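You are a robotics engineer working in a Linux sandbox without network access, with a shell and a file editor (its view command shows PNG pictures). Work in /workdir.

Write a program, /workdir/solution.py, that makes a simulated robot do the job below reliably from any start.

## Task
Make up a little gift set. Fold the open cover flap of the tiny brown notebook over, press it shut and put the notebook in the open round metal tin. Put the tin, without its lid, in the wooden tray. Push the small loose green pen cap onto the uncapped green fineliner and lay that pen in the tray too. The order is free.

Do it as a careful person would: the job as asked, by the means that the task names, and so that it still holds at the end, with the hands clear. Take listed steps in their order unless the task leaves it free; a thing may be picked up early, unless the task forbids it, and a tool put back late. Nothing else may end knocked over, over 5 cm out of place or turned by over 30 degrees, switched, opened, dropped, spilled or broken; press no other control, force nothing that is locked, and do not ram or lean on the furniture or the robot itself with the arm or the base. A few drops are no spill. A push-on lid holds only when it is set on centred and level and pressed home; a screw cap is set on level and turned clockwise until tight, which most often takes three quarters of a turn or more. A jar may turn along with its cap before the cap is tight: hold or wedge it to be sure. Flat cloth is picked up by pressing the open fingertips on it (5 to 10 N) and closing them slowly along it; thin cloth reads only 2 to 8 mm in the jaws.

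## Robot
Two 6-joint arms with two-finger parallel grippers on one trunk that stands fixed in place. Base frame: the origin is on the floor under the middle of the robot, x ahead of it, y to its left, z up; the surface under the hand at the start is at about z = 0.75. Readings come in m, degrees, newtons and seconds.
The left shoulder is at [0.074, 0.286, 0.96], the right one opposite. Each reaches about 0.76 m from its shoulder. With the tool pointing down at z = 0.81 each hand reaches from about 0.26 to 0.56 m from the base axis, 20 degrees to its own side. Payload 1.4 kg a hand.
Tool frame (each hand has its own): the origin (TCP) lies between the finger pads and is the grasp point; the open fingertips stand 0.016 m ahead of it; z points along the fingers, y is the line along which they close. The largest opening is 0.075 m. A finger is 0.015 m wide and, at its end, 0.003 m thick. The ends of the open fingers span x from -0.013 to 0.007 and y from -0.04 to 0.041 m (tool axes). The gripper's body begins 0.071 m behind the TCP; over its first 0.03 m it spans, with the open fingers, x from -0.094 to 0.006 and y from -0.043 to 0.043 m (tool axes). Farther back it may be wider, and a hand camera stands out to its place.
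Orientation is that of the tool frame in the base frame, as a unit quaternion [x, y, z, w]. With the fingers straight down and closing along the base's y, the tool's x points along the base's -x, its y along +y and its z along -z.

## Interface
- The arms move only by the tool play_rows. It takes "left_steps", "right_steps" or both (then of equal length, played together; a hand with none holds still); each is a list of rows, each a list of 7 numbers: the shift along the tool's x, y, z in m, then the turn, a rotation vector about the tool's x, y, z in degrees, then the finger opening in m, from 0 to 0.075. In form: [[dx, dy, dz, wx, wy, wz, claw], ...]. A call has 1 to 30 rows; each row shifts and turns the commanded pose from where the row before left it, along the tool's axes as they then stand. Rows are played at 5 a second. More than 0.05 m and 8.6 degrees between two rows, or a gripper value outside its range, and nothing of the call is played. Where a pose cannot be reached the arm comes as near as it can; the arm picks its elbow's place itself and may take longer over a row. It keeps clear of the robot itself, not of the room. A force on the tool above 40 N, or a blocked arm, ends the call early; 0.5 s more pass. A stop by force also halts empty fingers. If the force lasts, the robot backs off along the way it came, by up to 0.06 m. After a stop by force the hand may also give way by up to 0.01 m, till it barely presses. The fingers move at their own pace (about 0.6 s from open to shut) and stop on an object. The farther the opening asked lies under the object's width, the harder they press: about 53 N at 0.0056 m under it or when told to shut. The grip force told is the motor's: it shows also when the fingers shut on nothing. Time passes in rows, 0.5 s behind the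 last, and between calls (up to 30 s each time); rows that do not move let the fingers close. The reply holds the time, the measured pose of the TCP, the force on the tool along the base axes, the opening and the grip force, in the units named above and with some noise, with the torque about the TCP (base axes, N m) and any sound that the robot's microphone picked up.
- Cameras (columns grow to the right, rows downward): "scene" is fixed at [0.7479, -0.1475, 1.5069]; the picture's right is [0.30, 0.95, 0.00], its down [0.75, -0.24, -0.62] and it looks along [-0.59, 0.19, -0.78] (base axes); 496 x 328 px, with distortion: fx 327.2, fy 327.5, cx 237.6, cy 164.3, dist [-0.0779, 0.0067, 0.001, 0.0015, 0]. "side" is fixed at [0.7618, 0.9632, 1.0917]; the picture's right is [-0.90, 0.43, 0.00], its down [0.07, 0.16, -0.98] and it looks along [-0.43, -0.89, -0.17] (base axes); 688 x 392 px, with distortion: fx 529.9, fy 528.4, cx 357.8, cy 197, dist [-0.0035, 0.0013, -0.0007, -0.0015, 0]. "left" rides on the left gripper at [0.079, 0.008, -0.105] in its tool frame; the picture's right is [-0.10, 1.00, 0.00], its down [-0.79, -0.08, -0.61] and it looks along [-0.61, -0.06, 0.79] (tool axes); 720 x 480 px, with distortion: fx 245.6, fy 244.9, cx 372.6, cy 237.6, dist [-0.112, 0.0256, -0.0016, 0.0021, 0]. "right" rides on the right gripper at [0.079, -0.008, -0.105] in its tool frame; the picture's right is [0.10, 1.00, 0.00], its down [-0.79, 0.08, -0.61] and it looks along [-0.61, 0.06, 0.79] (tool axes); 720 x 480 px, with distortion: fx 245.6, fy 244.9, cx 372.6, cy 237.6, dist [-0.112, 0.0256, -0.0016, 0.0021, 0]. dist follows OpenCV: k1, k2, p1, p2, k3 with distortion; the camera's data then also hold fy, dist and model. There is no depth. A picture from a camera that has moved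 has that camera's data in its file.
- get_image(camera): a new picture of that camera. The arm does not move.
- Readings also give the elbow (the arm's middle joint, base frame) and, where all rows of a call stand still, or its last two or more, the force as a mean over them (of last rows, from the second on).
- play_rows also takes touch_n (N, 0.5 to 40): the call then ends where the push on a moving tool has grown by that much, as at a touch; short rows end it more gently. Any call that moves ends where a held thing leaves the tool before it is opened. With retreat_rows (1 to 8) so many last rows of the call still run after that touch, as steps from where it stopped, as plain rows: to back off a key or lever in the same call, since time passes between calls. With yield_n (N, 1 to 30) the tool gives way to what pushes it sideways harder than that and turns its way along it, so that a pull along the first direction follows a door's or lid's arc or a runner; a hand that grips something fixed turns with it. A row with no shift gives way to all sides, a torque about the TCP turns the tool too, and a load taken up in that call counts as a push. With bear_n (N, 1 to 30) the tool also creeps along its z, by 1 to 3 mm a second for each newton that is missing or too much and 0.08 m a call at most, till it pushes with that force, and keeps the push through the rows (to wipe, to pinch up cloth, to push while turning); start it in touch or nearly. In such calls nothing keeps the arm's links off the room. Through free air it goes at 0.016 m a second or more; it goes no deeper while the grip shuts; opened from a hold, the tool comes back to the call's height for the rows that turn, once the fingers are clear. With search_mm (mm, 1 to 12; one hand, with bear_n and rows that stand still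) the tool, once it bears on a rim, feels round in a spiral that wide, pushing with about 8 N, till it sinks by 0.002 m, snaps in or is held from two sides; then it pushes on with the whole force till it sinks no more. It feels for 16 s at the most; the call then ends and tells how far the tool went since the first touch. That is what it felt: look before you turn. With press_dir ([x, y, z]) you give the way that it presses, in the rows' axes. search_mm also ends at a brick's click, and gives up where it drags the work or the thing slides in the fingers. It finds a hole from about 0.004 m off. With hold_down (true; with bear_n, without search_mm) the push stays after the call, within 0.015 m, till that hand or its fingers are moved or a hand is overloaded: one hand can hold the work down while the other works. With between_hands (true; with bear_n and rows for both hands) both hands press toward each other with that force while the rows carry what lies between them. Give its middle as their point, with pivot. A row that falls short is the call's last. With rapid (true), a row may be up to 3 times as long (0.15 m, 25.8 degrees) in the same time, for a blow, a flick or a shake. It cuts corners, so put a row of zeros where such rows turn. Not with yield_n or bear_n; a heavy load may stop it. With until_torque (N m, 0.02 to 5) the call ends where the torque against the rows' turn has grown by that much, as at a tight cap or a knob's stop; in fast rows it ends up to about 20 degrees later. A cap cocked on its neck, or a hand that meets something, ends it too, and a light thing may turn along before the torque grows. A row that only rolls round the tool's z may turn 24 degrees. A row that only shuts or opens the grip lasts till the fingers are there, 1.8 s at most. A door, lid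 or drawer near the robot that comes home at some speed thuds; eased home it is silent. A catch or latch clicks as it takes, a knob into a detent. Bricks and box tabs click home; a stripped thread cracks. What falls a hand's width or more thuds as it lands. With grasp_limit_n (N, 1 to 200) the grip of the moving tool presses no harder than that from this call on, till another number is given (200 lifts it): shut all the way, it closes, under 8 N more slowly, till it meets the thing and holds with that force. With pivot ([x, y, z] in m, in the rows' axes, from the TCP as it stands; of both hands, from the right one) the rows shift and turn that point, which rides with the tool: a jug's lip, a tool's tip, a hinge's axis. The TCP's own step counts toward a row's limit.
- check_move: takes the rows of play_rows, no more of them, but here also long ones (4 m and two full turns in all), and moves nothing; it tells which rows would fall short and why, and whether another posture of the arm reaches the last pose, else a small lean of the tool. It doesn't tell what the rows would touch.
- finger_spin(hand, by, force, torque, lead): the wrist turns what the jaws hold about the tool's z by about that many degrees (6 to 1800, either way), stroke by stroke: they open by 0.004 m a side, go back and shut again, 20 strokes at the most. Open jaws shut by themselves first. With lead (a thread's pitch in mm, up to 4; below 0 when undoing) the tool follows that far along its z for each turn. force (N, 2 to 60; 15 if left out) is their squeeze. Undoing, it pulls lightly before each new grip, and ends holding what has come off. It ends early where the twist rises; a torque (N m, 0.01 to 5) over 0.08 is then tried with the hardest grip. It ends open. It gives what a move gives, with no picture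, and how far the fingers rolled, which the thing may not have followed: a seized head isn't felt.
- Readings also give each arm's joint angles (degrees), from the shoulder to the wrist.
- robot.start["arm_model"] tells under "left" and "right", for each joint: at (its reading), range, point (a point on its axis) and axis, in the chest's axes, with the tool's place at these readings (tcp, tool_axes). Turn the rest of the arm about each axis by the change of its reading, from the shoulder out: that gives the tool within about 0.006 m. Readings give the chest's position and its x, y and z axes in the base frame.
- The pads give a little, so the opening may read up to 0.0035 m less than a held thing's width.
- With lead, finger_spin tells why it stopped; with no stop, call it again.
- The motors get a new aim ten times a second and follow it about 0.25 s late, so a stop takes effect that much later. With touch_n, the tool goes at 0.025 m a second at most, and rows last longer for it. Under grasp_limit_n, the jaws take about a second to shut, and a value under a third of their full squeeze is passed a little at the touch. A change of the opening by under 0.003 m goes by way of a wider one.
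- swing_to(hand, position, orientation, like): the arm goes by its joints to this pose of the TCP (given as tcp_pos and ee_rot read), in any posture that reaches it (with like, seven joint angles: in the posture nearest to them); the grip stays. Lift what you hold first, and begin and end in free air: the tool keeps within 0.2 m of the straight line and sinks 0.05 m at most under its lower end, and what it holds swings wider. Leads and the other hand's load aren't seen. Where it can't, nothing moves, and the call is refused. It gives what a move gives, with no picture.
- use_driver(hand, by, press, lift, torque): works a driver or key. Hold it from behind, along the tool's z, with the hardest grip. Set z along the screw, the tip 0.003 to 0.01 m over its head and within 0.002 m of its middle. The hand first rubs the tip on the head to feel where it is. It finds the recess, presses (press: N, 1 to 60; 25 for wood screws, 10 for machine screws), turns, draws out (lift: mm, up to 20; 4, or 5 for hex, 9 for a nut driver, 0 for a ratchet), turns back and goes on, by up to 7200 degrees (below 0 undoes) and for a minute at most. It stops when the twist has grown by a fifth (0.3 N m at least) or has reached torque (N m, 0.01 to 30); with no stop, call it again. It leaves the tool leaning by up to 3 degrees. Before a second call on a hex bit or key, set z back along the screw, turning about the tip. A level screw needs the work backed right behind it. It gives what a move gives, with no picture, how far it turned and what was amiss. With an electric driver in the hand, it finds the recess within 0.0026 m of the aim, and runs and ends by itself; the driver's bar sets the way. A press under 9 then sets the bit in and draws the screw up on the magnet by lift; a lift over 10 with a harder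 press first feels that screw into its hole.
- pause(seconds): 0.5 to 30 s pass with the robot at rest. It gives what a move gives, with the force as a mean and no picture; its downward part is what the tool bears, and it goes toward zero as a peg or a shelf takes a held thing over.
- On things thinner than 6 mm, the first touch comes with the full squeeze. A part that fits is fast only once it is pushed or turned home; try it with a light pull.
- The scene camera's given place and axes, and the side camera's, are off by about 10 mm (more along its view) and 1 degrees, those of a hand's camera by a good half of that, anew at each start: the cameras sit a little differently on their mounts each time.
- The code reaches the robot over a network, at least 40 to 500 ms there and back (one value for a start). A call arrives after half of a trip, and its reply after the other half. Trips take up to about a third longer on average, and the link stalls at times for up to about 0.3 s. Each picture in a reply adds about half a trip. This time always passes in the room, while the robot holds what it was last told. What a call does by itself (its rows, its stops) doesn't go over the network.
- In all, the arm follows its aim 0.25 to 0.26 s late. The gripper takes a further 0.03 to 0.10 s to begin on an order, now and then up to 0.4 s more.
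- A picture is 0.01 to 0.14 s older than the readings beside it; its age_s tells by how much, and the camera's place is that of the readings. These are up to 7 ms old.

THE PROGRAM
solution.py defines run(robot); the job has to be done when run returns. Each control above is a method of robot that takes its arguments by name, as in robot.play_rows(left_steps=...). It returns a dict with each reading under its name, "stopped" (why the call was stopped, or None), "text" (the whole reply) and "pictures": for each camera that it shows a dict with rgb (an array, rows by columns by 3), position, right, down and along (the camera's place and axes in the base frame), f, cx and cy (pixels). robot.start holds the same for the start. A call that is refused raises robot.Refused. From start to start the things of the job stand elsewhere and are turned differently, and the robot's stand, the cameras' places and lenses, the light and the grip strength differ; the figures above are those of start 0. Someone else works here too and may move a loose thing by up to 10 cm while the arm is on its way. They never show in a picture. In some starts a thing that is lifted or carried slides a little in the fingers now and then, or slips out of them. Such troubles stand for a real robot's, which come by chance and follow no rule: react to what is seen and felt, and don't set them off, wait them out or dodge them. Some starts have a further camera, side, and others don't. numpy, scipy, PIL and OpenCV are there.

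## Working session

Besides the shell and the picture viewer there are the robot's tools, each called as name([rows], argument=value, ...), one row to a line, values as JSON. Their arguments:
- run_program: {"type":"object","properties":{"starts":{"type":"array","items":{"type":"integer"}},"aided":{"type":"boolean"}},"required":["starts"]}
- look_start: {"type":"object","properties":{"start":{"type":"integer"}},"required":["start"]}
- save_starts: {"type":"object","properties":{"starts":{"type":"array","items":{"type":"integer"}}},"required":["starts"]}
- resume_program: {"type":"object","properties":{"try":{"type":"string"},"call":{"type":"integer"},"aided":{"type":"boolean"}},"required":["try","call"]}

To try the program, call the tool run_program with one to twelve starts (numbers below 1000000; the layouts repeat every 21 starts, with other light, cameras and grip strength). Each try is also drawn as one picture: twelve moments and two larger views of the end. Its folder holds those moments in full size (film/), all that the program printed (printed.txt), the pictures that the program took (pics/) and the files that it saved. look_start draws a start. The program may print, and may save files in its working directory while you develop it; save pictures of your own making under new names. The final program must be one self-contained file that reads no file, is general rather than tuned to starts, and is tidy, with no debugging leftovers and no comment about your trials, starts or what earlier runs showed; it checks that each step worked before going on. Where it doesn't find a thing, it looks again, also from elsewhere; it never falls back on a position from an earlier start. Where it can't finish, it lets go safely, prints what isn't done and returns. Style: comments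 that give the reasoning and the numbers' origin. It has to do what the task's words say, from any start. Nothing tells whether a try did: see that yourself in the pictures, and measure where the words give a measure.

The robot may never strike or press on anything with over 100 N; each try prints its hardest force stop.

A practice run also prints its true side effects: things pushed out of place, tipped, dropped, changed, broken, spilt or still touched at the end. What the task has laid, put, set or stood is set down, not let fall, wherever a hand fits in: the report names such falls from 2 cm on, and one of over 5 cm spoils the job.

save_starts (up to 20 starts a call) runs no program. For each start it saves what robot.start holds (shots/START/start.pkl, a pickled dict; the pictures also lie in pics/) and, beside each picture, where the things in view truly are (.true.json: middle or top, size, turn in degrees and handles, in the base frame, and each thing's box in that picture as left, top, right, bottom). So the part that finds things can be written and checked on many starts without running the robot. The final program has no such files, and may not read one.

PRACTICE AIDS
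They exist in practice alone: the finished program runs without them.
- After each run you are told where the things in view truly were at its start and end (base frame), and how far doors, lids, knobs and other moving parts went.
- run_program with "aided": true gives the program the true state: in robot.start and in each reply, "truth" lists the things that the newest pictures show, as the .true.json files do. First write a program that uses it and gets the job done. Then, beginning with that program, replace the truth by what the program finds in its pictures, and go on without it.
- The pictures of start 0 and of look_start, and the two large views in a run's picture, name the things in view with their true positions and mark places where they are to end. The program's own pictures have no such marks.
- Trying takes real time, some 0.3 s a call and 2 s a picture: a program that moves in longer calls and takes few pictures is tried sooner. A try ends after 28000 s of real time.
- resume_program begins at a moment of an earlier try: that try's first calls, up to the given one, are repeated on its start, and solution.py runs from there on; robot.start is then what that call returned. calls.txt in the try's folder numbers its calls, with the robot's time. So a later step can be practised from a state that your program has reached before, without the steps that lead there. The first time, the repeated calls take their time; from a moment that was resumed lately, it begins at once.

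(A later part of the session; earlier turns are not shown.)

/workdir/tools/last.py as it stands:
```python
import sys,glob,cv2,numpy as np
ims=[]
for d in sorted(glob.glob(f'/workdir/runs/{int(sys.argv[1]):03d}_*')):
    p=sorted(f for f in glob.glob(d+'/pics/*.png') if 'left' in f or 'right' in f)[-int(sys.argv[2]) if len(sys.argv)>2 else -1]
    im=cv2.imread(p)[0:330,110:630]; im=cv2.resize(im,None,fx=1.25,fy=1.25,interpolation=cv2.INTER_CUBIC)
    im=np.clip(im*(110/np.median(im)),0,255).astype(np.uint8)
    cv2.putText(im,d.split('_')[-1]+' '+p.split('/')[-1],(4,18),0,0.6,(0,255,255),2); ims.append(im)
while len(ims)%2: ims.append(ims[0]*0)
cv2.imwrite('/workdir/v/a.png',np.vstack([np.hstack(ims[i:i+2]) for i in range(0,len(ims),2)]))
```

run_program(starts=[210,427,2110,4211,63013,840004])

```text
start 210: the program ran to its end; ended at 528 s after 395 calls; force stops 0; side effects: none; picture: runs/041_start210/film.png
truly, at the start (base frame, m): tiny notebook cover middle [0.32, -0.163, 0.764], turned to 131.4 degrees (shut 0.0, open 180.0); tiny notebook middle [0.32, -0.134, 0.753], turned -90.0 degrees; round tin middle [0.214, -0.083, 0.764], turned -163.0 degrees; wooden display tray middle [0.486, 0.073, 0.759], turned 86.0 degrees; fineliner pen middle [0.219, 0.08, 0.755], turned -90.0 degrees; pen cap middle [0.291, 0.141, 0.756], turned -45.0 degrees; tiny notebook charm middle [0.351, -0.156, 0.755], turned to 0.0 degrees (shut -70.0, open 70.0); eighth tiny notebook leaf middle [0.32, -0.134, 0.756], turned to 0.0 degrees (shut 0.0, open 180.0); pen cap middle [0.525, -0.256, 0.756], turned -123.0 degrees; pen cap middle [0.528, -0.275, 0.756], turned -134.0 degrees; art brush middle [0.58, 0.15, 0.755], turned -90.0 degrees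; fineliner pen middle [0.534, -0.297, 0.755], turned 45.0 degrees; pen cap middle [0.533, -0.316, 0.756], turned -150.0 degrees; twelfth tiny sketchbook leaf middle [0.505, -0.387, 0.759], turned to 6.8 degrees (shut 0.0, open 180.0); eleventh tiny sketchbook leaf middle [0.504, -0.387, 0.758], turned to 4.7 degrees (shut 0.0, open 180.0); thirteenth tiny sketchbook leaf middle [0.505, -0.41, 0.769], turned to 111.0 degrees (shut 0.0, open 180.0)
truly, at the end (base frame, m): tiny notebook cover middle [0.498, 0.016, 0.768], turned to -0.0 degrees (shut 0.0, open 180.0); tiny notebook middle [0.498, 0.016, 0.764], turned 145.0 degrees; round tin middle [0.492, 0.015, 0.768], turned 39.0 degrees; wooden display tray middle [0.486, 0.071, 0.759], turned 86.0 degrees; fineliner pen middle [0.488, 0.087, 0.76], turned -33.0 degrees; thirteenth tiny sketchbook leaf middle [0.505, -0.41, 0.769], turned to 111.0 degrees (shut 0.0, open 180.0); fourteenth tiny sketchbook leaf middle [0.505, -0.412, 0.768], turned to 114.0 degrees (shut 0.0, open 180.0); tiny sketchbook cover middle [0.505, -0.415, 0.766], turned to 126.2 degrees (shut 0.0, open 180.0); twelfth tiny sketchbook leaf middle [0.505, -0.387, 0.759], turned to 6.8 degrees (shut 0.0, open 180.0); tiny sketchbook middle [0.505, -0.386, 0.753], turned -89.0 degrees; cobalt gel pen middle [0.529, -0.457, 0.757], turned 151.0 degrees; gel pen middle [0.532, -0.495, 0.757], turned 138.0 degrees; pen cap middle [0.533, -0.316, 0.756], turned -150.0 degrees; fineliner pen middle [0.534, -0.297, 0.755], turned 45.0 degrees; pen cap middle [0.528, -0.275, 0.756], turned -134.0 degrees; fineliner pen middle [0.559, -0.362, 0.755], turned -150.0 degrees
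truly, parts that move: tiny notebook cover turns from 0 (shut) to 180 (open) degrees: 131.4 at the start, -0 to 131.4 on the way, -0 at the end; tiny notebook charm turns from -70 (shut) to 70 (open) degrees: 0 at the start, -70 to 1.2 on the way, -46.2 at the end; eighth tiny notebook leaf turns from 0 (shut) to 180 (open) degrees: 0 at the start, 0 to 0 on the way, -0 at the end; twelfth tiny sketchbook leaf turns from 0 (shut) to 180 (open) degrees: 6.8 at the start, 6.8 to 6.8 on the way, 6.8 at the end; eleventh tiny sketchbook leaf turns from 0 (shut) to 180 (open) degrees: 4.7 at the start, 4.7 to 4.7 on the way, 4.7 at the end; thirteenth tiny sketchbook leaf turns from 0 (shut) to 180 (open) degrees: 111 at the start, 111 to 111 on the way, 111 at the end; fourteenth tiny sketchbook leaf turns from 0 (shut) to 180 (open) degrees: 114 at the start, 114 to 114 on the way, 114 at the end; tiny sketchbook cover turns from 0 (shut) to 180 (open) degrees: 126.2 at the start, 126.2 to 126.2 on the way, 126.2 at the end
Done: the shut notebook in the tin, in the tray.
Done: the capped pen in the tray.

start 427: the program ran to its end; ended at 865 s after 487 calls; force stops 0; side effects: none; picture: runs/041_start427/film.png
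truly, at the start (base frame, m): tiny notebook cover middle [0.42, -0.113, 0.764], turned to 131.4 degrees (shut 0.0, open 180.0); tiny notebook middle [0.42, -0.084, 0.753], turned -90.0 degrees; round tin middle [0.549, -0.014, 0.764], turned -150.0 degrees; wooden display tray middle [0.561, 0.164, 0.759], turned -85.0 degrees; fineliner pen middle [0.319, 0.13, 0.755], turned -90.0 degrees; pen cap middle [0.391, 0.191, 0.756], turned -45.0 degrees; eighth tiny notebook leaf middle [0.42, -0.084, 0.756], turned to 0.0 degrees (shut 0.0, open 180.0); thirteenth tiny sketchbook leaf middle [0.605, -0.36, 0.769], turned to 111.0 degrees (shut 0.0, open 180.0); tiny sketchbook cover middle [0.605, -0.365, 0.766], turned to 126.2 degrees (shut 0.0, open 180.0); art brush middle [0.68, 0.2, 0.755], turned -90.0 degrees; twelfth tiny sketchbook leaf middle [0.605, -0.337, 0.759], turned to 6.8 degrees (shut 0.0, open 180.0); drawing card middle [0.565, -0.65, 0.75], turned -86.0 degrees; tiny sketchbook middle [0.605, -0.336, 0.753], turned -89.0 degrees; gel pen middle [0.632, -0.445, 0.757], turned 138.0 degrees; cobalt gel pen middle [0.629, -0.407, 0.757], turned 151.0 degrees
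truly, at the end (base frame, m): tiny notebook cover middle [0.574, 0.104, 0.768], turned to -0.0 degrees (shut 0.0, open 180.0); tiny notebook middle [0.575, 0.105, 0.764], turned 19.0 degrees; round tin middle [0.579, 0.109, 0.768], turned -145.0 degrees; wooden display tray middle [0.564, 0.163, 0.759], turned -85.0 degrees; fineliner pen middle [0.563, 0.186, 0.76], turned -27.0 degrees; thirteenth tiny sketchbook leaf middle [0.605, -0.36, 0.769], turned to 111.0 degrees (shut 0.0, open 180.0); tiny sketchbook cover middle [0.605, -0.365, 0.766], turned to 126.2 degrees (shut 0.0, open 180.0); twelfth tiny sketchbook leaf middle [0.605, -0.337, 0.759], turned to 6.8 degrees (shut 0.0, open 180.0); tiny sketchbook middle [0.605, -0.336, 0.753], turned -89.0 degrees; cobalt gel pen middle [0.629, -0.407, 0.757], turned 151.0 degrees; gel pen middle [0.632, -0.445, 0.757], turned 138.0 degrees; pen cap middle [0.633, -0.266, 0.756], turned -150.0 degrees; fineliner pen middle [0.634, -0.247, 0.755], turned 45.0 degrees; navy gel pen middle [0.661, -0.444, 0.756], turned -44.0 degrees; light gel pen middle [0.657, -0.47, 0.756], turned -47.0 degrees; pen cap middle [0.628, -0.225, 0.756], turned -134.0 degrees
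truly, parts that move: tiny notebook cover turns from 0 (shut) to 180 (open) degrees: 131.4 at the start, -0 to 131.4 on the way, -0 at the end; eighth tiny notebook leaf turns from 0 (shut) to 180 (open) degrees: 0 at the start, 0 to 0 on the way, -0 at the end; thirteenth tiny sketchbook leaf turns from 0 (shut) to 180 (open) degrees: 111 at the start, 111 to 111 on the way, 111 at the end; tiny sketchbook cover turns from 0 (shut) to 180 (open) degrees: 126.2 at the start, 126.2 to 126.2 on the way, 126.2 at the end; twelfth tiny sketchbook leaf turns from 0 (shut) to 180 (open) degrees: 6.8 at the start, 6.8 to 6.8 on the way, 6.8 at the end; eleventh tiny sketchbook leaf turns from 0 (shut) to 180 (open) degrees: 4.7 at the start, 4.7 to 4.7 on the way, 4.7 at the end; tenth tiny sketchbook leaf turns from 0 (shut) to 180 (open) degrees: 3.2 at the start, 3.2 to 3.2 on the way, 3.2 at the end; eighth tiny sketchbook leaf turns from 0 (shut) to 180 (open) degrees: 1.2 at the start, 1.2 to 1.2 on the way, 1.2 at the end
Setback: the notebook was not seen twice in one place.
Done: the shut notebook in the tin, in the tray.
Done: the capped pen in the tray.

start 2110: the program ran to its end; ended at 482 s after 335 calls; force stops 0; side effects: none; picture: runs/041_start2110/film.png
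truly, at the start (base frame, m): tiny notebook cover middle [0.32, -0.213, 0.764], turned to 131.4 degrees (shut 0.0, open 180.0); tiny notebook middle [0.32, -0.184, 0.753], turned -90.0 degrees; round tin middle [0.411, -0.172, 0.764], turned -23.0 degrees; wooden display tray middle [0.427, 0.029, 0.759], turned -105.0 degrees; fineliner pen middle [0.219, 0.03, 0.755], turned -90.0 degrees; tiny notebook charm middle [0.351, -0.206, 0.755], turned to 0.0 degrees (shut -70.0, open 70.0); eighth tiny notebook leaf middle [0.32, -0.184, 0.756], turned to 0.0 degrees (shut 0.0, open 180.0); pen cap middle [0.291, 0.091, 0.756], turned -45.0 degrees; pen cap middle [0.525, -0.306, 0.756], turned -123.0 degrees; pen cap middle [0.528, -0.325, 0.756], turned -134.0 degrees; fineliner pen middle [0.534, -0.347, 0.755], turned 45.0 degrees; pen cap middle [0.533, -0.366, 0.756], turned -150.0 degrees; twelfth tiny sketchbook leaf middle [0.505, -0.437, 0.759], turned to 6.8 degrees (shut 0.0, open 180.0); tiny sketchbook middle [0.505, -0.436, 0.753], turned -89.0 degrees; thirteenth tiny sketchbook leaf middle [0.505, -0.46, 0.769], turned to 111.0 degrees (shut 0.0, open 180.0); tiny sketchbook cover middle [0.505, -0.465, 0.766], turned to 126.2 degrees (shut 0.0, open 180.0)
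truly, at the end (base frame, m): tiny notebook cover middle [0.426, -0.022, 0.768], turned to -0.0 degrees (shut 0.0, open 180.0); tiny notebook middle [0.426, -0.023, 0.764], turned -151.0 degrees; round tin middle [0.424, -0.028, 0.768], turned -83.0 degrees; wooden display tray middle [0.43, 0.027, 0.759], turned -106.0 degrees; fineliner pen middle [0.438, 0.049, 0.76], turned -48.0 degrees; thirteenth tiny sketchbook leaf middle [0.505, -0.46, 0.769], turned to 111.0 degrees (shut 0.0, open 180.0); fourteenth tiny sketchbook leaf middle [0.505, -0.462, 0.768], turned to 114.0 degrees (shut 0.0, open 180.0); twelfth tiny sketchbook leaf middle [0.505, -0.437, 0.759], turned to 6.8 degrees (shut 0.0, open 180.0); eleventh tiny sketchbook leaf middle [0.504, -0.437, 0.758], turned to 4.7 degrees (shut 0.0, open 180.0); tiny sketchbook cover middle [0.505, -0.465, 0.766], turned to 126.2 degrees (shut 0.0, open 180.0); tenth tiny sketchbook leaf middle [0.505, -0.437, 0.757], turned to 3.2 degrees (shut 0.0, open 180.0); ninth tiny sketchbook leaf middle [0.505, -0.437, 0.757], turned to 2.2 degrees (shut 0.0, open 180.0); eighth tiny sketchbook leaf middle [0.504, -0.437, 0.756], turned to 1.2 degrees (shut 0.0, open 180.0); seventh tiny sketchbook leaf middle [0.505, -0.437, 0.755], turned to 0.7 degrees (shut 0.0, open 180.0); sixth tiny sketchbook leaf middle [0.504, -0.436, 0.755], turned to 0.2 degrees (shut 0.0, open 180.0); fifth tiny sketchbook leaf middle [0.504, -0.437, 0.754], turned to -0.0 degrees (shut 0.0, open 180.0)
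truly, parts that move: tiny notebook cover turns from 0 (shut) to 180 (open) degrees: 131.4 at the start, -0 to 131.4 on the way, -0 at the end; tiny notebook charm turns from -70 (shut) to 70 (open) degrees: 0 at the start, -70 to 2.2 on the way, -54 at the end; eighth tiny notebook leaf turns from 0 (shut) to 180 (open) degrees: 0 at the start, 0 to 0 on the way, -0 at the end; twelfth tiny sketchbook leaf turns from 0 (shut) to 180 (open) degrees: 6.8 at the start, 6.8 to 6.8 on the way, 6.8 at the end; thirteenth tiny sketchbook leaf turns from 0 (shut) to 180 (open) degrees: 111 at the start, 111 to 111 on the way, 111 at the end; tiny sketchbook cover turns from 0 (shut) to 180 (open) degrees: 126.2 at the start, 126.2 to 126.2 on the way, 126.2 at the end; seventh tiny notebook leaf turns from 0 (shut) to 180 (open) degrees: 0 at the start, 0 to 0 on the way, -0 at the end; sixth tiny notebook leaf turns from 0 (shut) to 180 (open) degrees: 0 at the start, 0 to 0 on the way, 0 at the end
Done: the shut notebook in the tin, in the tray.
Done: the capped pen in the tray.

start 4211: the program ran to its end; ended at 520 s after 335 calls; force stops 0; side effects: none; picture: runs/041_start4211/film.png
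truly, at the start (base frame, m): tiny notebook cover middle [0.52, -0.163, 0.764], turned to 131.4 degrees (shut 0.0, open 180.0); tiny notebook middle [0.52, -0.134, 0.753], turned -90.0 degrees; round tin middle [0.416, -0.046, 0.764], turned -53.0 degrees; wooden display tray middle [0.618, 0.114, 0.759], turned -112.0 degrees; fineliner pen middle [0.419, 0.08, 0.755], turned -90.0 degrees; eighth tiny notebook leaf middle [0.52, -0.134, 0.756], turned to 0.0 degrees (shut 0.0, open 180.0); pen cap middle [0.491, 0.141, 0.756], turned -45.0 degrees; tiny notebook charm middle [0.551, -0.156, 0.755], turned to 0.0 degrees (shut -70.0, open 70.0); pen cap middle [0.725, -0.256, 0.756], turned -123.0 degrees; pen cap middle [0.728, -0.275, 0.756], turned -134.0 degrees; fineliner pen middle [0.734, -0.297, 0.755], turned 45.0 degrees
truly, at the end (base frame, m): tiny notebook cover middle [0.632, 0.18, 0.768], turned to -0.0 degrees (shut 0.0, open 180.0); tiny notebook middle [0.632, 0.179, 0.764], turned -127.0 degrees; round tin middle [0.628, 0.173, 0.768], turned -100.0 degrees; wooden display tray middle [0.615, 0.119, 0.759], turned -111.0 degrees; fineliner pen middle [0.616, 0.098, 0.76], turned -50.0 degrees; thirteenth tiny sketchbook leaf middle [0.705, -0.41, 0.769], turned to 111.0 degrees (shut 0.0, open 180.0); tiny sketchbook cover middle [0.705, -0.415, 0.766], turned to 126.2 degrees (shut 0.0, open 180.0); twelfth tiny sketchbook leaf middle [0.705, -0.387, 0.759], turned to 6.8 degrees (shut 0.0, open 180.0); eleventh tiny sketchbook leaf middle [0.704, -0.387, 0.758], turned to 4.7 degrees (shut 0.0, open 180.0); tenth tiny sketchbook leaf middle [0.705, -0.387, 0.757], turned to 3.2 degrees (shut 0.0, open 180.0); eighth tiny notebook leaf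 middle [0.631, 0.179, 0.767], turned to -0.0 degrees (shut 0.0, open 180.0)
truly, parts that move: tiny notebook cover turns from 0 (shut) to 180 (open) degrees: 131.4 at the start, -0 to 131.4 on the way, -0 at the end; eighth tiny notebook leaf turns from 0 (shut) to 180 (open) degrees: 0 at the start, 0 to 0 on the way, -0 at the end; tiny notebook charm turns from -70 (shut) to 70 (open) degrees: 0 at the start, -70 to 0.5 on the way, -62.5 at the end; fifth tiny notebook leaf turns from 0 (shut) to 180 (open) degrees: 0 at the start, 0 to 0 on the way, -0 at the end; third tiny notebook leaf turns from 0 (shut) to 180 (open) degrees: 0 at the start, 0 to 0 on the way, -0 at the end; second tiny notebook leaf turns from 0 (shut) to 180 (open) degrees: 0 at the start, 0 to 0 on the way, 0 at the end; twelfth tiny sketchbook leaf turns from 0 (shut) to 180 (open) degrees: 6.8 at the start, 6.8 to 6.8 on the way, 6.8 at the end; thirteenth tiny sketchbook leaf turns from 0 (shut) to 180 (open) degrees: 111 at the start, 111 to 111 on the way, 111 at the end
Done: the shut notebook in the tin, in the tray.
Done: the capped pen in the tray.

start 63013: the program ran to its end; ended at 469 s after 315 calls; force stops 0; side effects: none; picture: runs/041_start63013/film.png
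truly, at the start (base frame, m): tiny notebook cover middle [0.32, -0.163, 0.764], turned to 131.4 degrees (shut 0.0, open 180.0); tiny notebook middle [0.32, -0.134, 0.753], turned -90.0 degrees; round tin middle [0.266, -0.045, 0.764], turned -142.0 degrees; wooden display tray middle [0.492, 0.07, 0.759], turned -91.0 degrees; fineliner pen middle [0.219, 0.08, 0.755], turned -90.0 degrees; tiny notebook charm middle [0.351, -0.156, 0.755], turned to 0.0 degrees (shut -70.0, open 70.0); eighth tiny notebook leaf middle [0.32, -0.134, 0.756], turned to 0.0 degrees (shut 0.0, open 180.0); pen cap middle [0.291, 0.141, 0.756], turned -45.0 degrees; pen cap middle [0.525, -0.256, 0.756], turned -123.0 degrees; pen cap middle [0.528, -0.275, 0.756], turned -134.0 degrees; fineliner pen middle [0.534, -0.297, 0.755], turned 45.0 degrees; pen cap middle [0.533, -0.316, 0.756], turned -150.0 degrees; twelfth tiny sketchbook leaf middle [0.505, -0.387, 0.759], turned to 6.8 degrees (shut 0.0, open 180.0); eleventh tiny sketchbook leaf middle [0.504, -0.387, 0.758], turned to 4.7 degrees (shut 0.0, open 180.0); tiny sketchbook middle [0.505, -0.386, 0.753], turned -89.0 degrees; fineliner pen middle [0.572, -0.287, 0.755], turned -123.0 degrees
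truly, at the end (base frame, m): tiny notebook cover middle [0.505, 0.131, 0.768], turned to -0.0 degrees (shut 0.0, open 180.0); tiny notebook middle [0.504, 0.13, 0.764], turned -178.0 degrees; round tin middle [0.502, 0.126, 0.768], turned 133.0 degrees; wooden display tray middle [0.491, 0.071, 0.759], turned -91.0 degrees; fineliner pen middle [0.492, 0.054, 0.76], turned 31.0 degrees; thirteenth tiny sketchbook leaf middle [0.505, -0.41, 0.769], turned to 111.0 degrees (shut 0.0, open 180.0); fourteenth tiny sketchbook leaf middle [0.505, -0.412, 0.768], turned to 114.0 degrees (shut 0.0, open 180.0); tiny sketchbook cover middle [0.505, -0.415, 0.766], turned to 126.2 degrees (shut 0.0, open 180.0); twelfth tiny sketchbook leaf middle [0.505, -0.387, 0.759], turned to 6.8 degrees (shut 0.0, open 180.0); eleventh tiny sketchbook leaf middle [0.504, -0.387, 0.758], turned to 4.7 degrees (shut 0.0, open 180.0); tenth tiny sketchbook leaf middle [0.505, -0.387, 0.757], turned to 3.2 degrees (shut 0.0, open 180.0); ninth tiny sketchbook leaf middle [0.505, -0.387, 0.757], turned to 2.2 degrees (shut 0.0, open 180.0); eighth tiny sketchbook leaf middle [0.504, -0.387, 0.756], turned to 1.2 degrees (shut 0.0, open 180.0); seventh tiny sketchbook leaf middle [0.505, -0.387, 0.755], turned to 0.7 degrees (shut 0.0, open 180.0); sixth tiny sketchbook leaf middle [0.504, -0.386, 0.755], turned to 0.2 degrees (shut 0.0, open 180.0); third tiny sketchbook leaf middle [0.504, -0.387, 0.753], turned to -0.0 degrees (shut 0.0, open 180.0)
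truly, parts that move: tiny notebook cover turns from 0 (shut) to 180 (open) degrees: 131.4 at the start, -0 to 131.4 on the way, -0 at the end; tiny notebook charm turns from -70 (shut) to 70 (open) degrees: 0 at the start, -70 to 2.1 on the way, -55.6 at the end; eighth tiny notebook leaf turns from 0 (shut) to 180 (open) degrees: 0 at the start, 0 to 0 on the way, -0 at the end; twelfth tiny sketchbook leaf turns from 0 (shut) to 180 (open) degrees: 6.8 at the start, 6.8 to 6.8 on the way, 6.8 at the end; eleventh tiny sketchbook leaf turns from 0 (shut) to 180 (open) degrees: 4.7 at the start, 4.7 to 4.7 on the way, 4.7 at the end; thirteenth tiny sketchbook leaf turns from 0 (shut) to 180 (open) degrees: 111 at the start, 111 to 111 on the way, 111 at the end; fourteenth tiny sketchbook leaf turns from 0 (shut) to 180 (open) degrees: 114 at the start, 114 to 114 on the way, 114 at the end; tiny sketchbook cover turns from 0 (shut) to 180 (open) degrees: 126.2 at the start, 126.2 to 126.2 on the way, 126.2 at the end
Done: the shut notebook in the tin, in the tray.
Done: the capped pen in the tray.

start 840004: the program ran to its end; ended at 537 s after 364 calls; force stops 0; side effects: none; picture: runs/041_start840004/film.png
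truly, at the start (base frame, m): tiny notebook cover middle [0.37, -0.163, 0.764], turned to 131.4 degrees (shut 0.0, open 180.0); tiny notebook middle [0.37, -0.134, 0.753], turned -90.0 degrees; round tin middle [0.253, -0.094, 0.764], turned 134.0 degrees; wooden display tray middle [0.521, 0.119, 0.759], turned -86.0 degrees; fineliner pen middle [0.269, 0.08, 0.755], turned -90.0 degrees; pen cap middle [0.341, 0.141, 0.756], turned -45.0 degrees; eighth tiny notebook leaf middle [0.37, -0.134, 0.756], turned to 0.0 degrees (shut 0.0, open 180.0); tiny notebook charm middle [0.401, -0.156, 0.755], turned to 0.0 degrees (shut -70.0, open 70.0); art brush middle [0.63, 0.15, 0.755], turned -90.0 degrees; pen cap middle [0.575, -0.256, 0.756], turned -123.0 degrees; pen cap middle [0.578, -0.275, 0.756], turned -134.0 degrees; fineliner pen middle [0.584, -0.297, 0.755], turned 45.0 degrees; pen cap middle [0.583, -0.316, 0.756], turned -150.0 degrees; paint dish middle [0.677, 0.062, 0.757], turned -90.0 degrees; paint dish middle [0.665, 0.0, 0.757], turned -90.0 degrees; twelfth tiny sketchbook leaf middle [0.555, -0.387, 0.759], turned to 6.8 degrees (shut 0.0, open 180.0)
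truly, at the end (base frame, m): tiny notebook cover middle [0.535, 0.175, 0.768], turned to -0.0 degrees (shut 0.0, open 180.0); tiny notebook middle [0.534, 0.176, 0.764], turned 126.0 degrees; round tin middle [0.528, 0.176, 0.768], turned -43.0 degrees; wooden display tray middle [0.522, 0.12, 0.759], turned -86.0 degrees; fineliner pen middle [0.528, 0.098, 0.76], turned -144.0 degrees; thirteenth tiny sketchbook leaf middle [0.555, -0.41, 0.769], turned to 111.0 degrees (shut 0.0, open 180.0); fourteenth tiny sketchbook leaf middle [0.555, -0.412, 0.768], turned to 114.0 degrees (shut 0.0, open 180.0); tiny sketchbook cover middle [0.555, -0.415, 0.766], turned to 126.2 degrees (shut 0.0, open 180.0); twelfth tiny sketchbook leaf middle [0.555, -0.387, 0.759], turned to 6.8 degrees (shut 0.0, open 180.0); tiny sketchbook middle [0.555, -0.386, 0.753], turned -89.0 degrees; cobalt gel pen middle [0.579, -0.457, 0.757], turned 151.0 degrees; tiny sketchbook charm middle [0.585, -0.408, 0.755], turned to 0.0 degrees (shut -70.0, open 70.0); pen cap middle [0.583, -0.316, 0.756], turned -150.0 degrees; fineliner pen middle [0.584, -0.297, 0.755], turned 45.0 degrees; gel pen middle [0.582, -0.495, 0.757], turned 138.0 degrees; pen cap middle [0.578, -0.275, 0.756], turned -134.0 degrees
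truly, parts that move: tiny notebook cover turns from 0 (shut) to 180 (open) degrees: 131.4 at the start, -0 to 131.4 on the way, -0 at the end; eighth tiny notebook leaf turns from 0 (shut) to 180 (open) degrees: 0 at the start, 0 to 0 on the way, -0 at the end; tiny notebook charm turns from -70 (shut) to 70 (open) degrees: 0 at the start, -70 to 1.8 on the way, -45.7 at the end; twelfth tiny sketchbook leaf turns from 0 (shut) to 180 (open) degrees: 6.8 at the start, 6.8 to 6.8 on the way, 6.8 at the end; thirteenth tiny sketchbook leaf turns from 0 (shut) to 180 (open) degrees: 111 at the start, 111 to 111 on the way, 111 at the end; fourteenth tiny sketchbook leaf turns from 0 (shut) to 180 (open) degrees: 114 at the start, 114 to 114 on the way, 114 at the end; tiny sketchbook cover turns from 0 (shut) to 180 (open) degrees: 126.2 at the start, 126.2 to 126.2 on the way, 126.2 at the end; eleventh tiny sketchbook leaf turns from 0 (shut) to 180 (open) degrees: 4.7 at the start, 4.7 to 4.7 on the way, 4.7 at the end
Done: the shut notebook in the tin, in the tray.
Done: the capped pen in the tray.
```

```bash
cd /workdir && cmp solution.py final.py && python tools/last.py 41
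```

```text
(no output)
```

View /workdir/v/a.png

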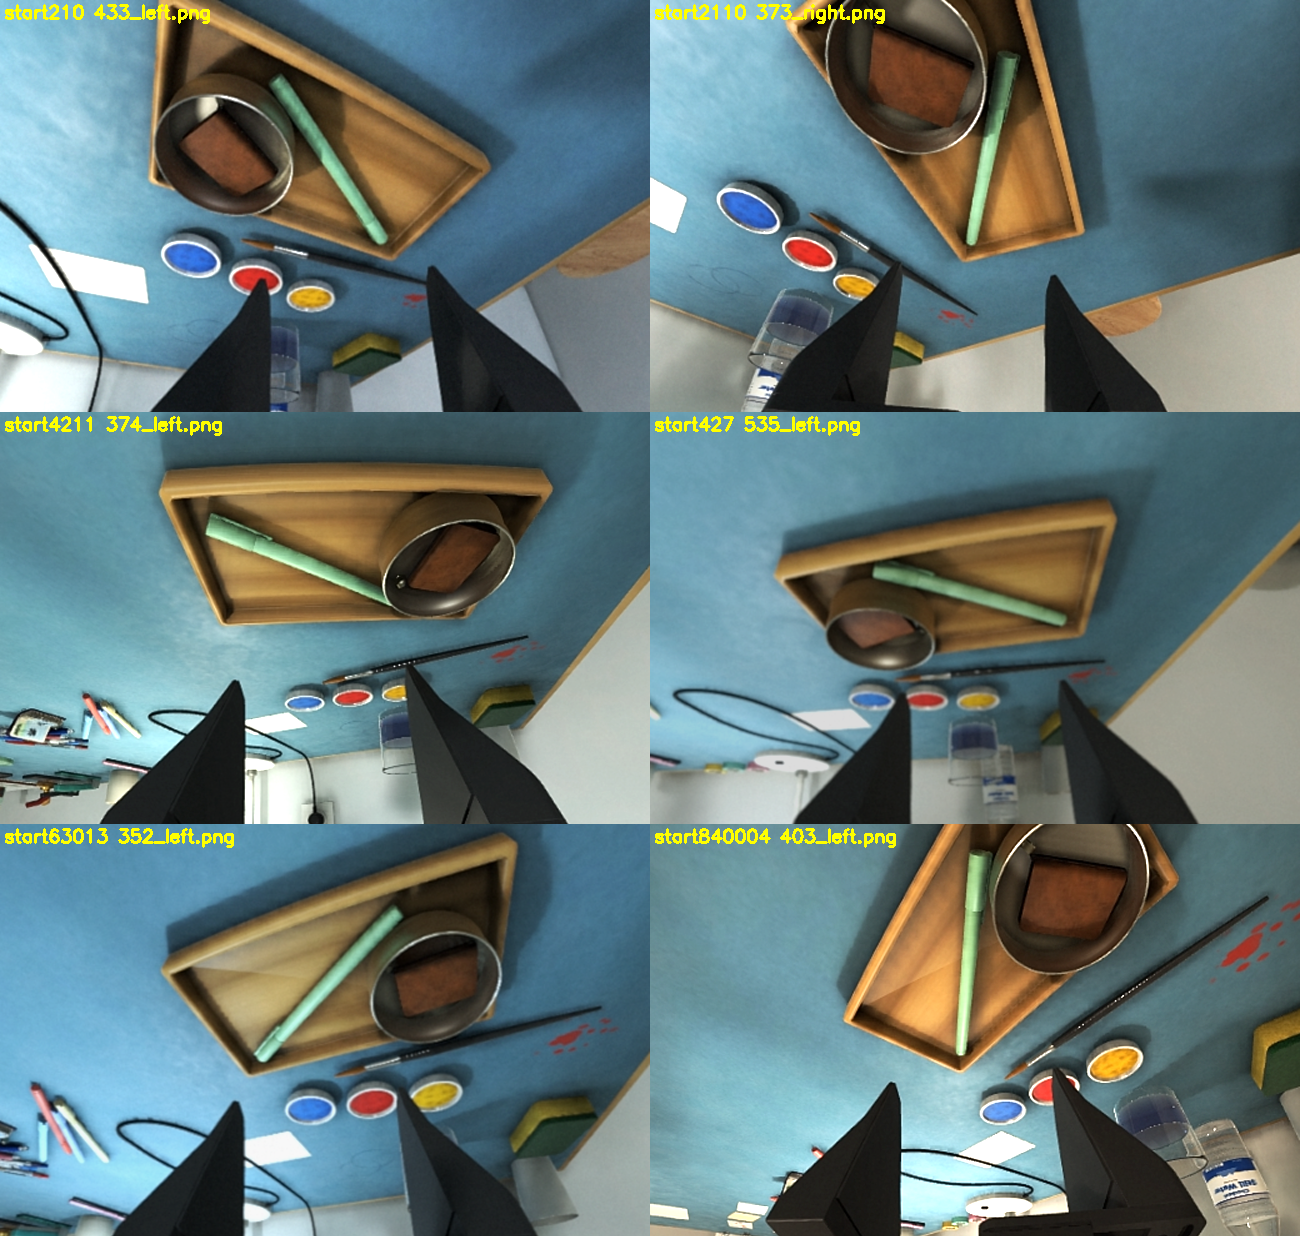

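```bash
cd /workdir && cmp solution.py final.py && echo same && wc -l solution.py && python -m py_compile solution.py && grep -nE "open\(|truth|imread|imwrite|pickle|\.save\(" solution.py; ls; ls -d */04[01]* 2>/dev/null
```

```text
same
1984 solution.py
__pycache__
final.py
final_v1.py
pics
runs
shots
solution.py
src
src_v1
src_v2
src_v3
src_v4
src_v5
start0
tools
v
runs/040_start1013
runs/040_start20417
runs/040_start59
runs/040_start60
runs/040_start61
runs/040_start77
runs/041_start210
runs/041_start2110
runs/041_start4211
runs/041_start427
runs/041_start63013
runs/041_start840004
```

```bash
cd /workdir && for d in $(find . -maxdepth 2 -type d -name '04[01]_*' | sort); do echo "== $d"; cat $d/printed.txt | head -20; done; cat tools/pk.py
```

```text
== ./runs/040_start1013
Done: the shut notebook in the tin, in the tray.
Done: the capped pen in the tray.
== ./runs/040_start20417
Done: the shut notebook in the tin, in the tray.
Done: the capped pen in the tray.
== ./runs/040_start59
Setback: the tin is not where it was.
Done: the shut notebook in the tin, in the tray.
Done: the capped pen in the tray.
== ./runs/040_start60
Setback: the move ended early (stopped in row 5 (right hand): the held thing left the tool; the commanded pose is now the measured one).
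Done: the shut notebook in the tin, in the tray.
Done: the capped pen in the tray.
== ./runs/040_start61
Done: the shut notebook in the tin, in the tray.
Done: the capped pen in the tray.
== ./runs/040_start77
Done: the shut notebook in the tin, in the tray.
Done: the capped pen in the tray.
== ./runs/041_start210
Done: the shut notebook in the tin, in the tray.
Done: the capped pen in the tray.
== ./runs/041_start2110
Done: the shut notebook in the tin, in the tray.
Done: the capped pen in the tray.
== ./runs/041_start4211
Done: the shut notebook in the tin, in the tray.
Done: the capped pen in the tray.
== ./runs/041_start427
Setback: the notebook was not seen twice in one place.
Done: the shut notebook in the tin, in the tray.
Done: the capped pen in the tray.
== ./runs/041_start63013
Done: the shut notebook in the tin, in the tray.
Done: the capped pen in the tray.
== ./runs/041_start840004
Done: the shut notebook in the tin, in the tray.
Done: the capped pen in the tray.
import sys,glob,cv2,numpy as np
d=glob.glob(f'/workdir/runs/{sys.argv[1]}')[0]; x0,y0,x1,y1,cols=map(int,sys.argv[2].split(',')); ims=[]
for n in sys.argv[3:]:
    p=glob.glob(f'{d}/pics/{int(n):03d}_*.png')[0]
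    im=cv2.imread(p)[y0:y1,x0:x1]; k=1280/cols/(x1-x0); im=cv2.resize(im,None,fx=k,fy=k,interpolation=cv2.INTER_CUBIC)
    im=np.clip(im*(100/np.median(im)),0,255).astype(np.uint8)
    cv2.putText(im,p.split('/')[-1],(4,18),0,0.6,(0,255,255),2); ims.append(im)
while len(ims)%cols: ims.append(ims[0]*0)
cv2.imwrite('/workdir/v/a.png',np.vstack([np.hstack(ims[i:i+cols]) for i in range(0,len(ims),cols)]))
```

```bash
cd /workdir && ls runs/040_start60/pics | grep png | tr '\n' ' '; echo; sed -n 90,125p runs/040_start60/calls.txt | cut -c1-220; python tools/pk.py 040_start60 160,0,580,340,4 95 104 107 109
```

```text
000_left.png 000_right.png 000_scene.png 000_side.png 003_left.png 006_left.png 009_left.png 011_left.png 014_left.png 016_left.png 019_left.png 021_left.png 024_left.png 027_left.png 031_right.png 034_right.png 036_right.png 039_right.png 041_right.png 044_right.png 046_right.png 049_right.png 051_right.png 054_right.png 057_right.png 059_right.png 079_right.png 082_right.png 084_right.png 095_right.png 104_right.png 107_right.png 109_right.png 120_right.png 122_right.png 141_right.png 144_right.png 146_right.png 150_left.png 152_left.png 163_left.png 165_left.png 186_left.png 188_left.png 199_left.png 202_left.png 204_left.png 207_right.png 209_right.png 220_right.png 222_right.png 225_left.png 227_left.png 238_left.png 243_left.png 244_right.png 252_left.png 253_right.png 285_right.png 298_right.png 302_left.png 305_right.png 307_right.png 311_right.png 322_right.png 324_right.png 345_right.png 347_right.png 349_right.png 351_right.png 353_right.png 355_right.png 357_right.png 359_right.png 362_right.png 364_right.png 366_right.png 368_right.png 370_right.png 
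90 168.8 s play_rows
91 169.7 s play_rows
92 170.6 s play_rows
93 171.5 s play_rows
94 172.4 s play_rows
95 173.3 s play_rows
96 174.2 s play_rows
97 177.3 s play_rows
98 178.9 s play_rows
99 179.1 s get_image
100 182.4 s play_rows
101 182.6 s get_image
102 184.3 s play_rows
103 185.2 s play_rows
104 186.1 s play_rows
105 187.0 s play_rows
106 187.9 s play_rows
107 189.7 s play_rows
108 190.8 s play_rows
109 192.3 s play_rows
110 193.2 s play_rows
111 194.2 s play_rows
112 195.2 s play_rows
113 196.2 s play_rows
114 197.1 s play_rows
115 198.8 s play_rows
116 200.5 s play_rows
117 202.0 s play_rows
118 202.2 s get_image
119 205.2 s play_rows
120 205.4 s get_image
121 208.2 s play_rows
122 208.4 s get_image
123 212.4 s play_rows
124 218.5 s play_rows
125 218.7 s get_image
```

View /workdir/v/a.png

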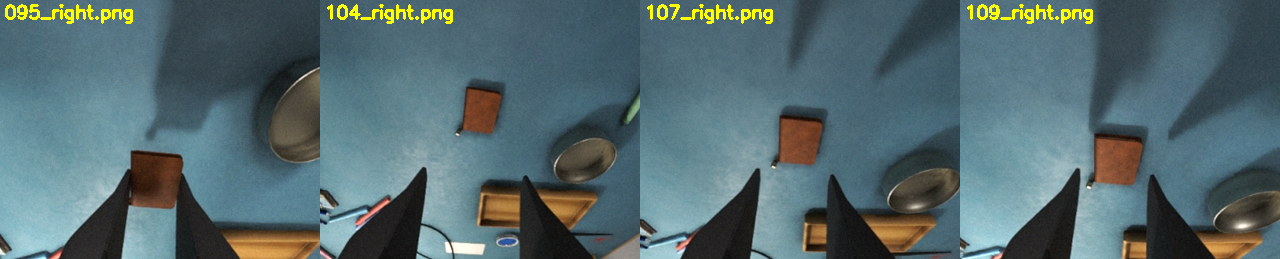

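```bash
cd /workdir && for n in 084 095 104; do echo $n; cat runs/040_start60/pics/${n}_right.json | tr -d '\n ' | cut -c1-330; echo; done; ls runs/040_start60; ls runs/040_start59/pics | grep png | tr '\n' ' ' | cut -c300-700; echo; ls runs/041_start427/pics | grep png | tr '\n' ' ' | cut -c250-800; python tools/pk.py 040_start59 0,0,720,480,3 97 99 104
```

```text
084
{"position":[0.3404,-0.1378,0.8904],"right":[-0.0849,0.9962,0.0202],"down":[0.7901,0.055,0.6105],"along":[0.6071,0.0678,-0.7917],"f":245.6,"cx":372.6,"cy":237.6,"fy":244.9,"dist":[-0.112,0.0256,-0.0016,0.0021,0],"model":"radial","age_s":0.026}

095
{"position":[0.3402,-0.142,0.9132],"right":[-0.0886,0.9959,0.019],"down":[0.7968,0.0594,0.6014],"along":[0.5978,0.0685,-0.7987],"f":245.6,"cx":372.6,"cy":237.6,"fy":244.9,"dist":[-0.112,0.0256,-0.0016,0.0021,0],"model":"radial","age_s":0.036}

104
{"position":[0.3103,-0.1054,0.9565],"right":[-0.0897,0.9959,0.0035],"down":[0.6803,0.0587,0.7305],"along":[0.7273,0.0679,-0.6829],"f":245.6,"cx":372.6,"cy":237.6,"fy":244.9,"dist":[-0.112,0.0256,-0.0016,0.0021,0],"model":"radial","age_s":0.043}

calls.txt
film
film.png
pics
printed.txt
solution.py
_right.png 054_right.png 057_right.png 059_right.png 081_right.png 084_right.png 086_right.png 097_right.png 099_right.png 104_right.png 123_right.png 126_right.png 128_right.png 139_right.png 141_right.png 157_right.png 161_left.png 163_left.png 165_left.png 167_left.png 176_left.png 179_left.png 195_left.png 197_left.png 210_left.png 212_left.png 216_right.png 220_right.png 230_right.png 233_righ

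.png 044_right.png 047_right.png 049_right.png 052_right.png 055_right.png 058_right.png 060_right.png 083_right.png 085_right.png 087_right.png 090_right.png 093_right.png 095_right.png 105_right.png 107_right.png 125_right.png 128_right.png 130_right.png 142_right.png 144_right.png 161_right.png 165_left.png 168_right.png 172_left.png 174_left.png 178_left.png 180_left.png 188_left.png 191_left.png 206_left.png 208_left.png 210_left.png 212_left.png 214_left.png 216_left.png 219_left.png 221_left.png 223_left.png 225_left.png 227_left.png 229_
```

View /workdir/v/a.png

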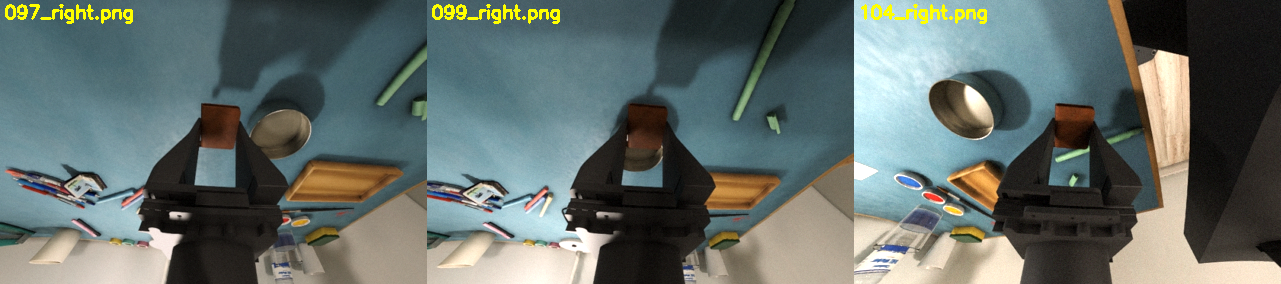

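```bash
cd /workdir && python tools/pk.py 041_start427 160,0,580,340,4 60 83 85 87 90 93 95 105 107 125 128 130
```

```text
(no output)
```

View /workdir/v/a.png

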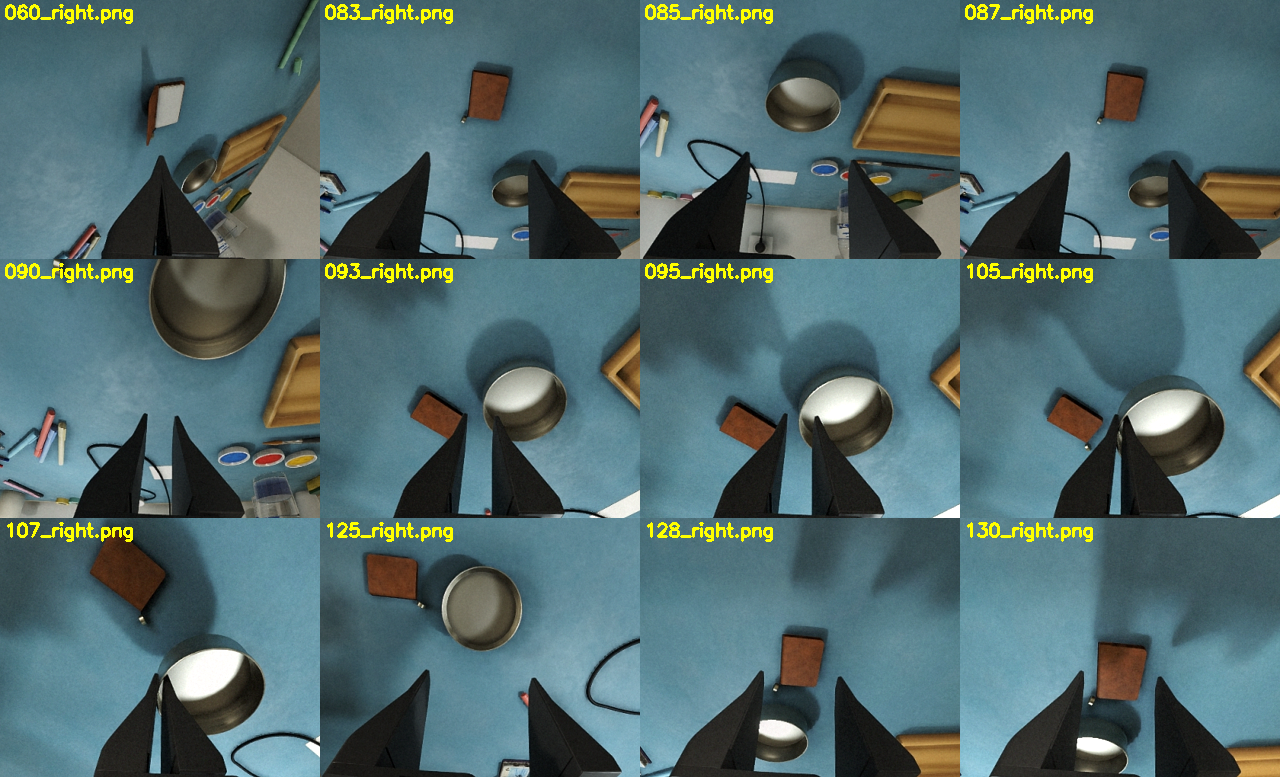

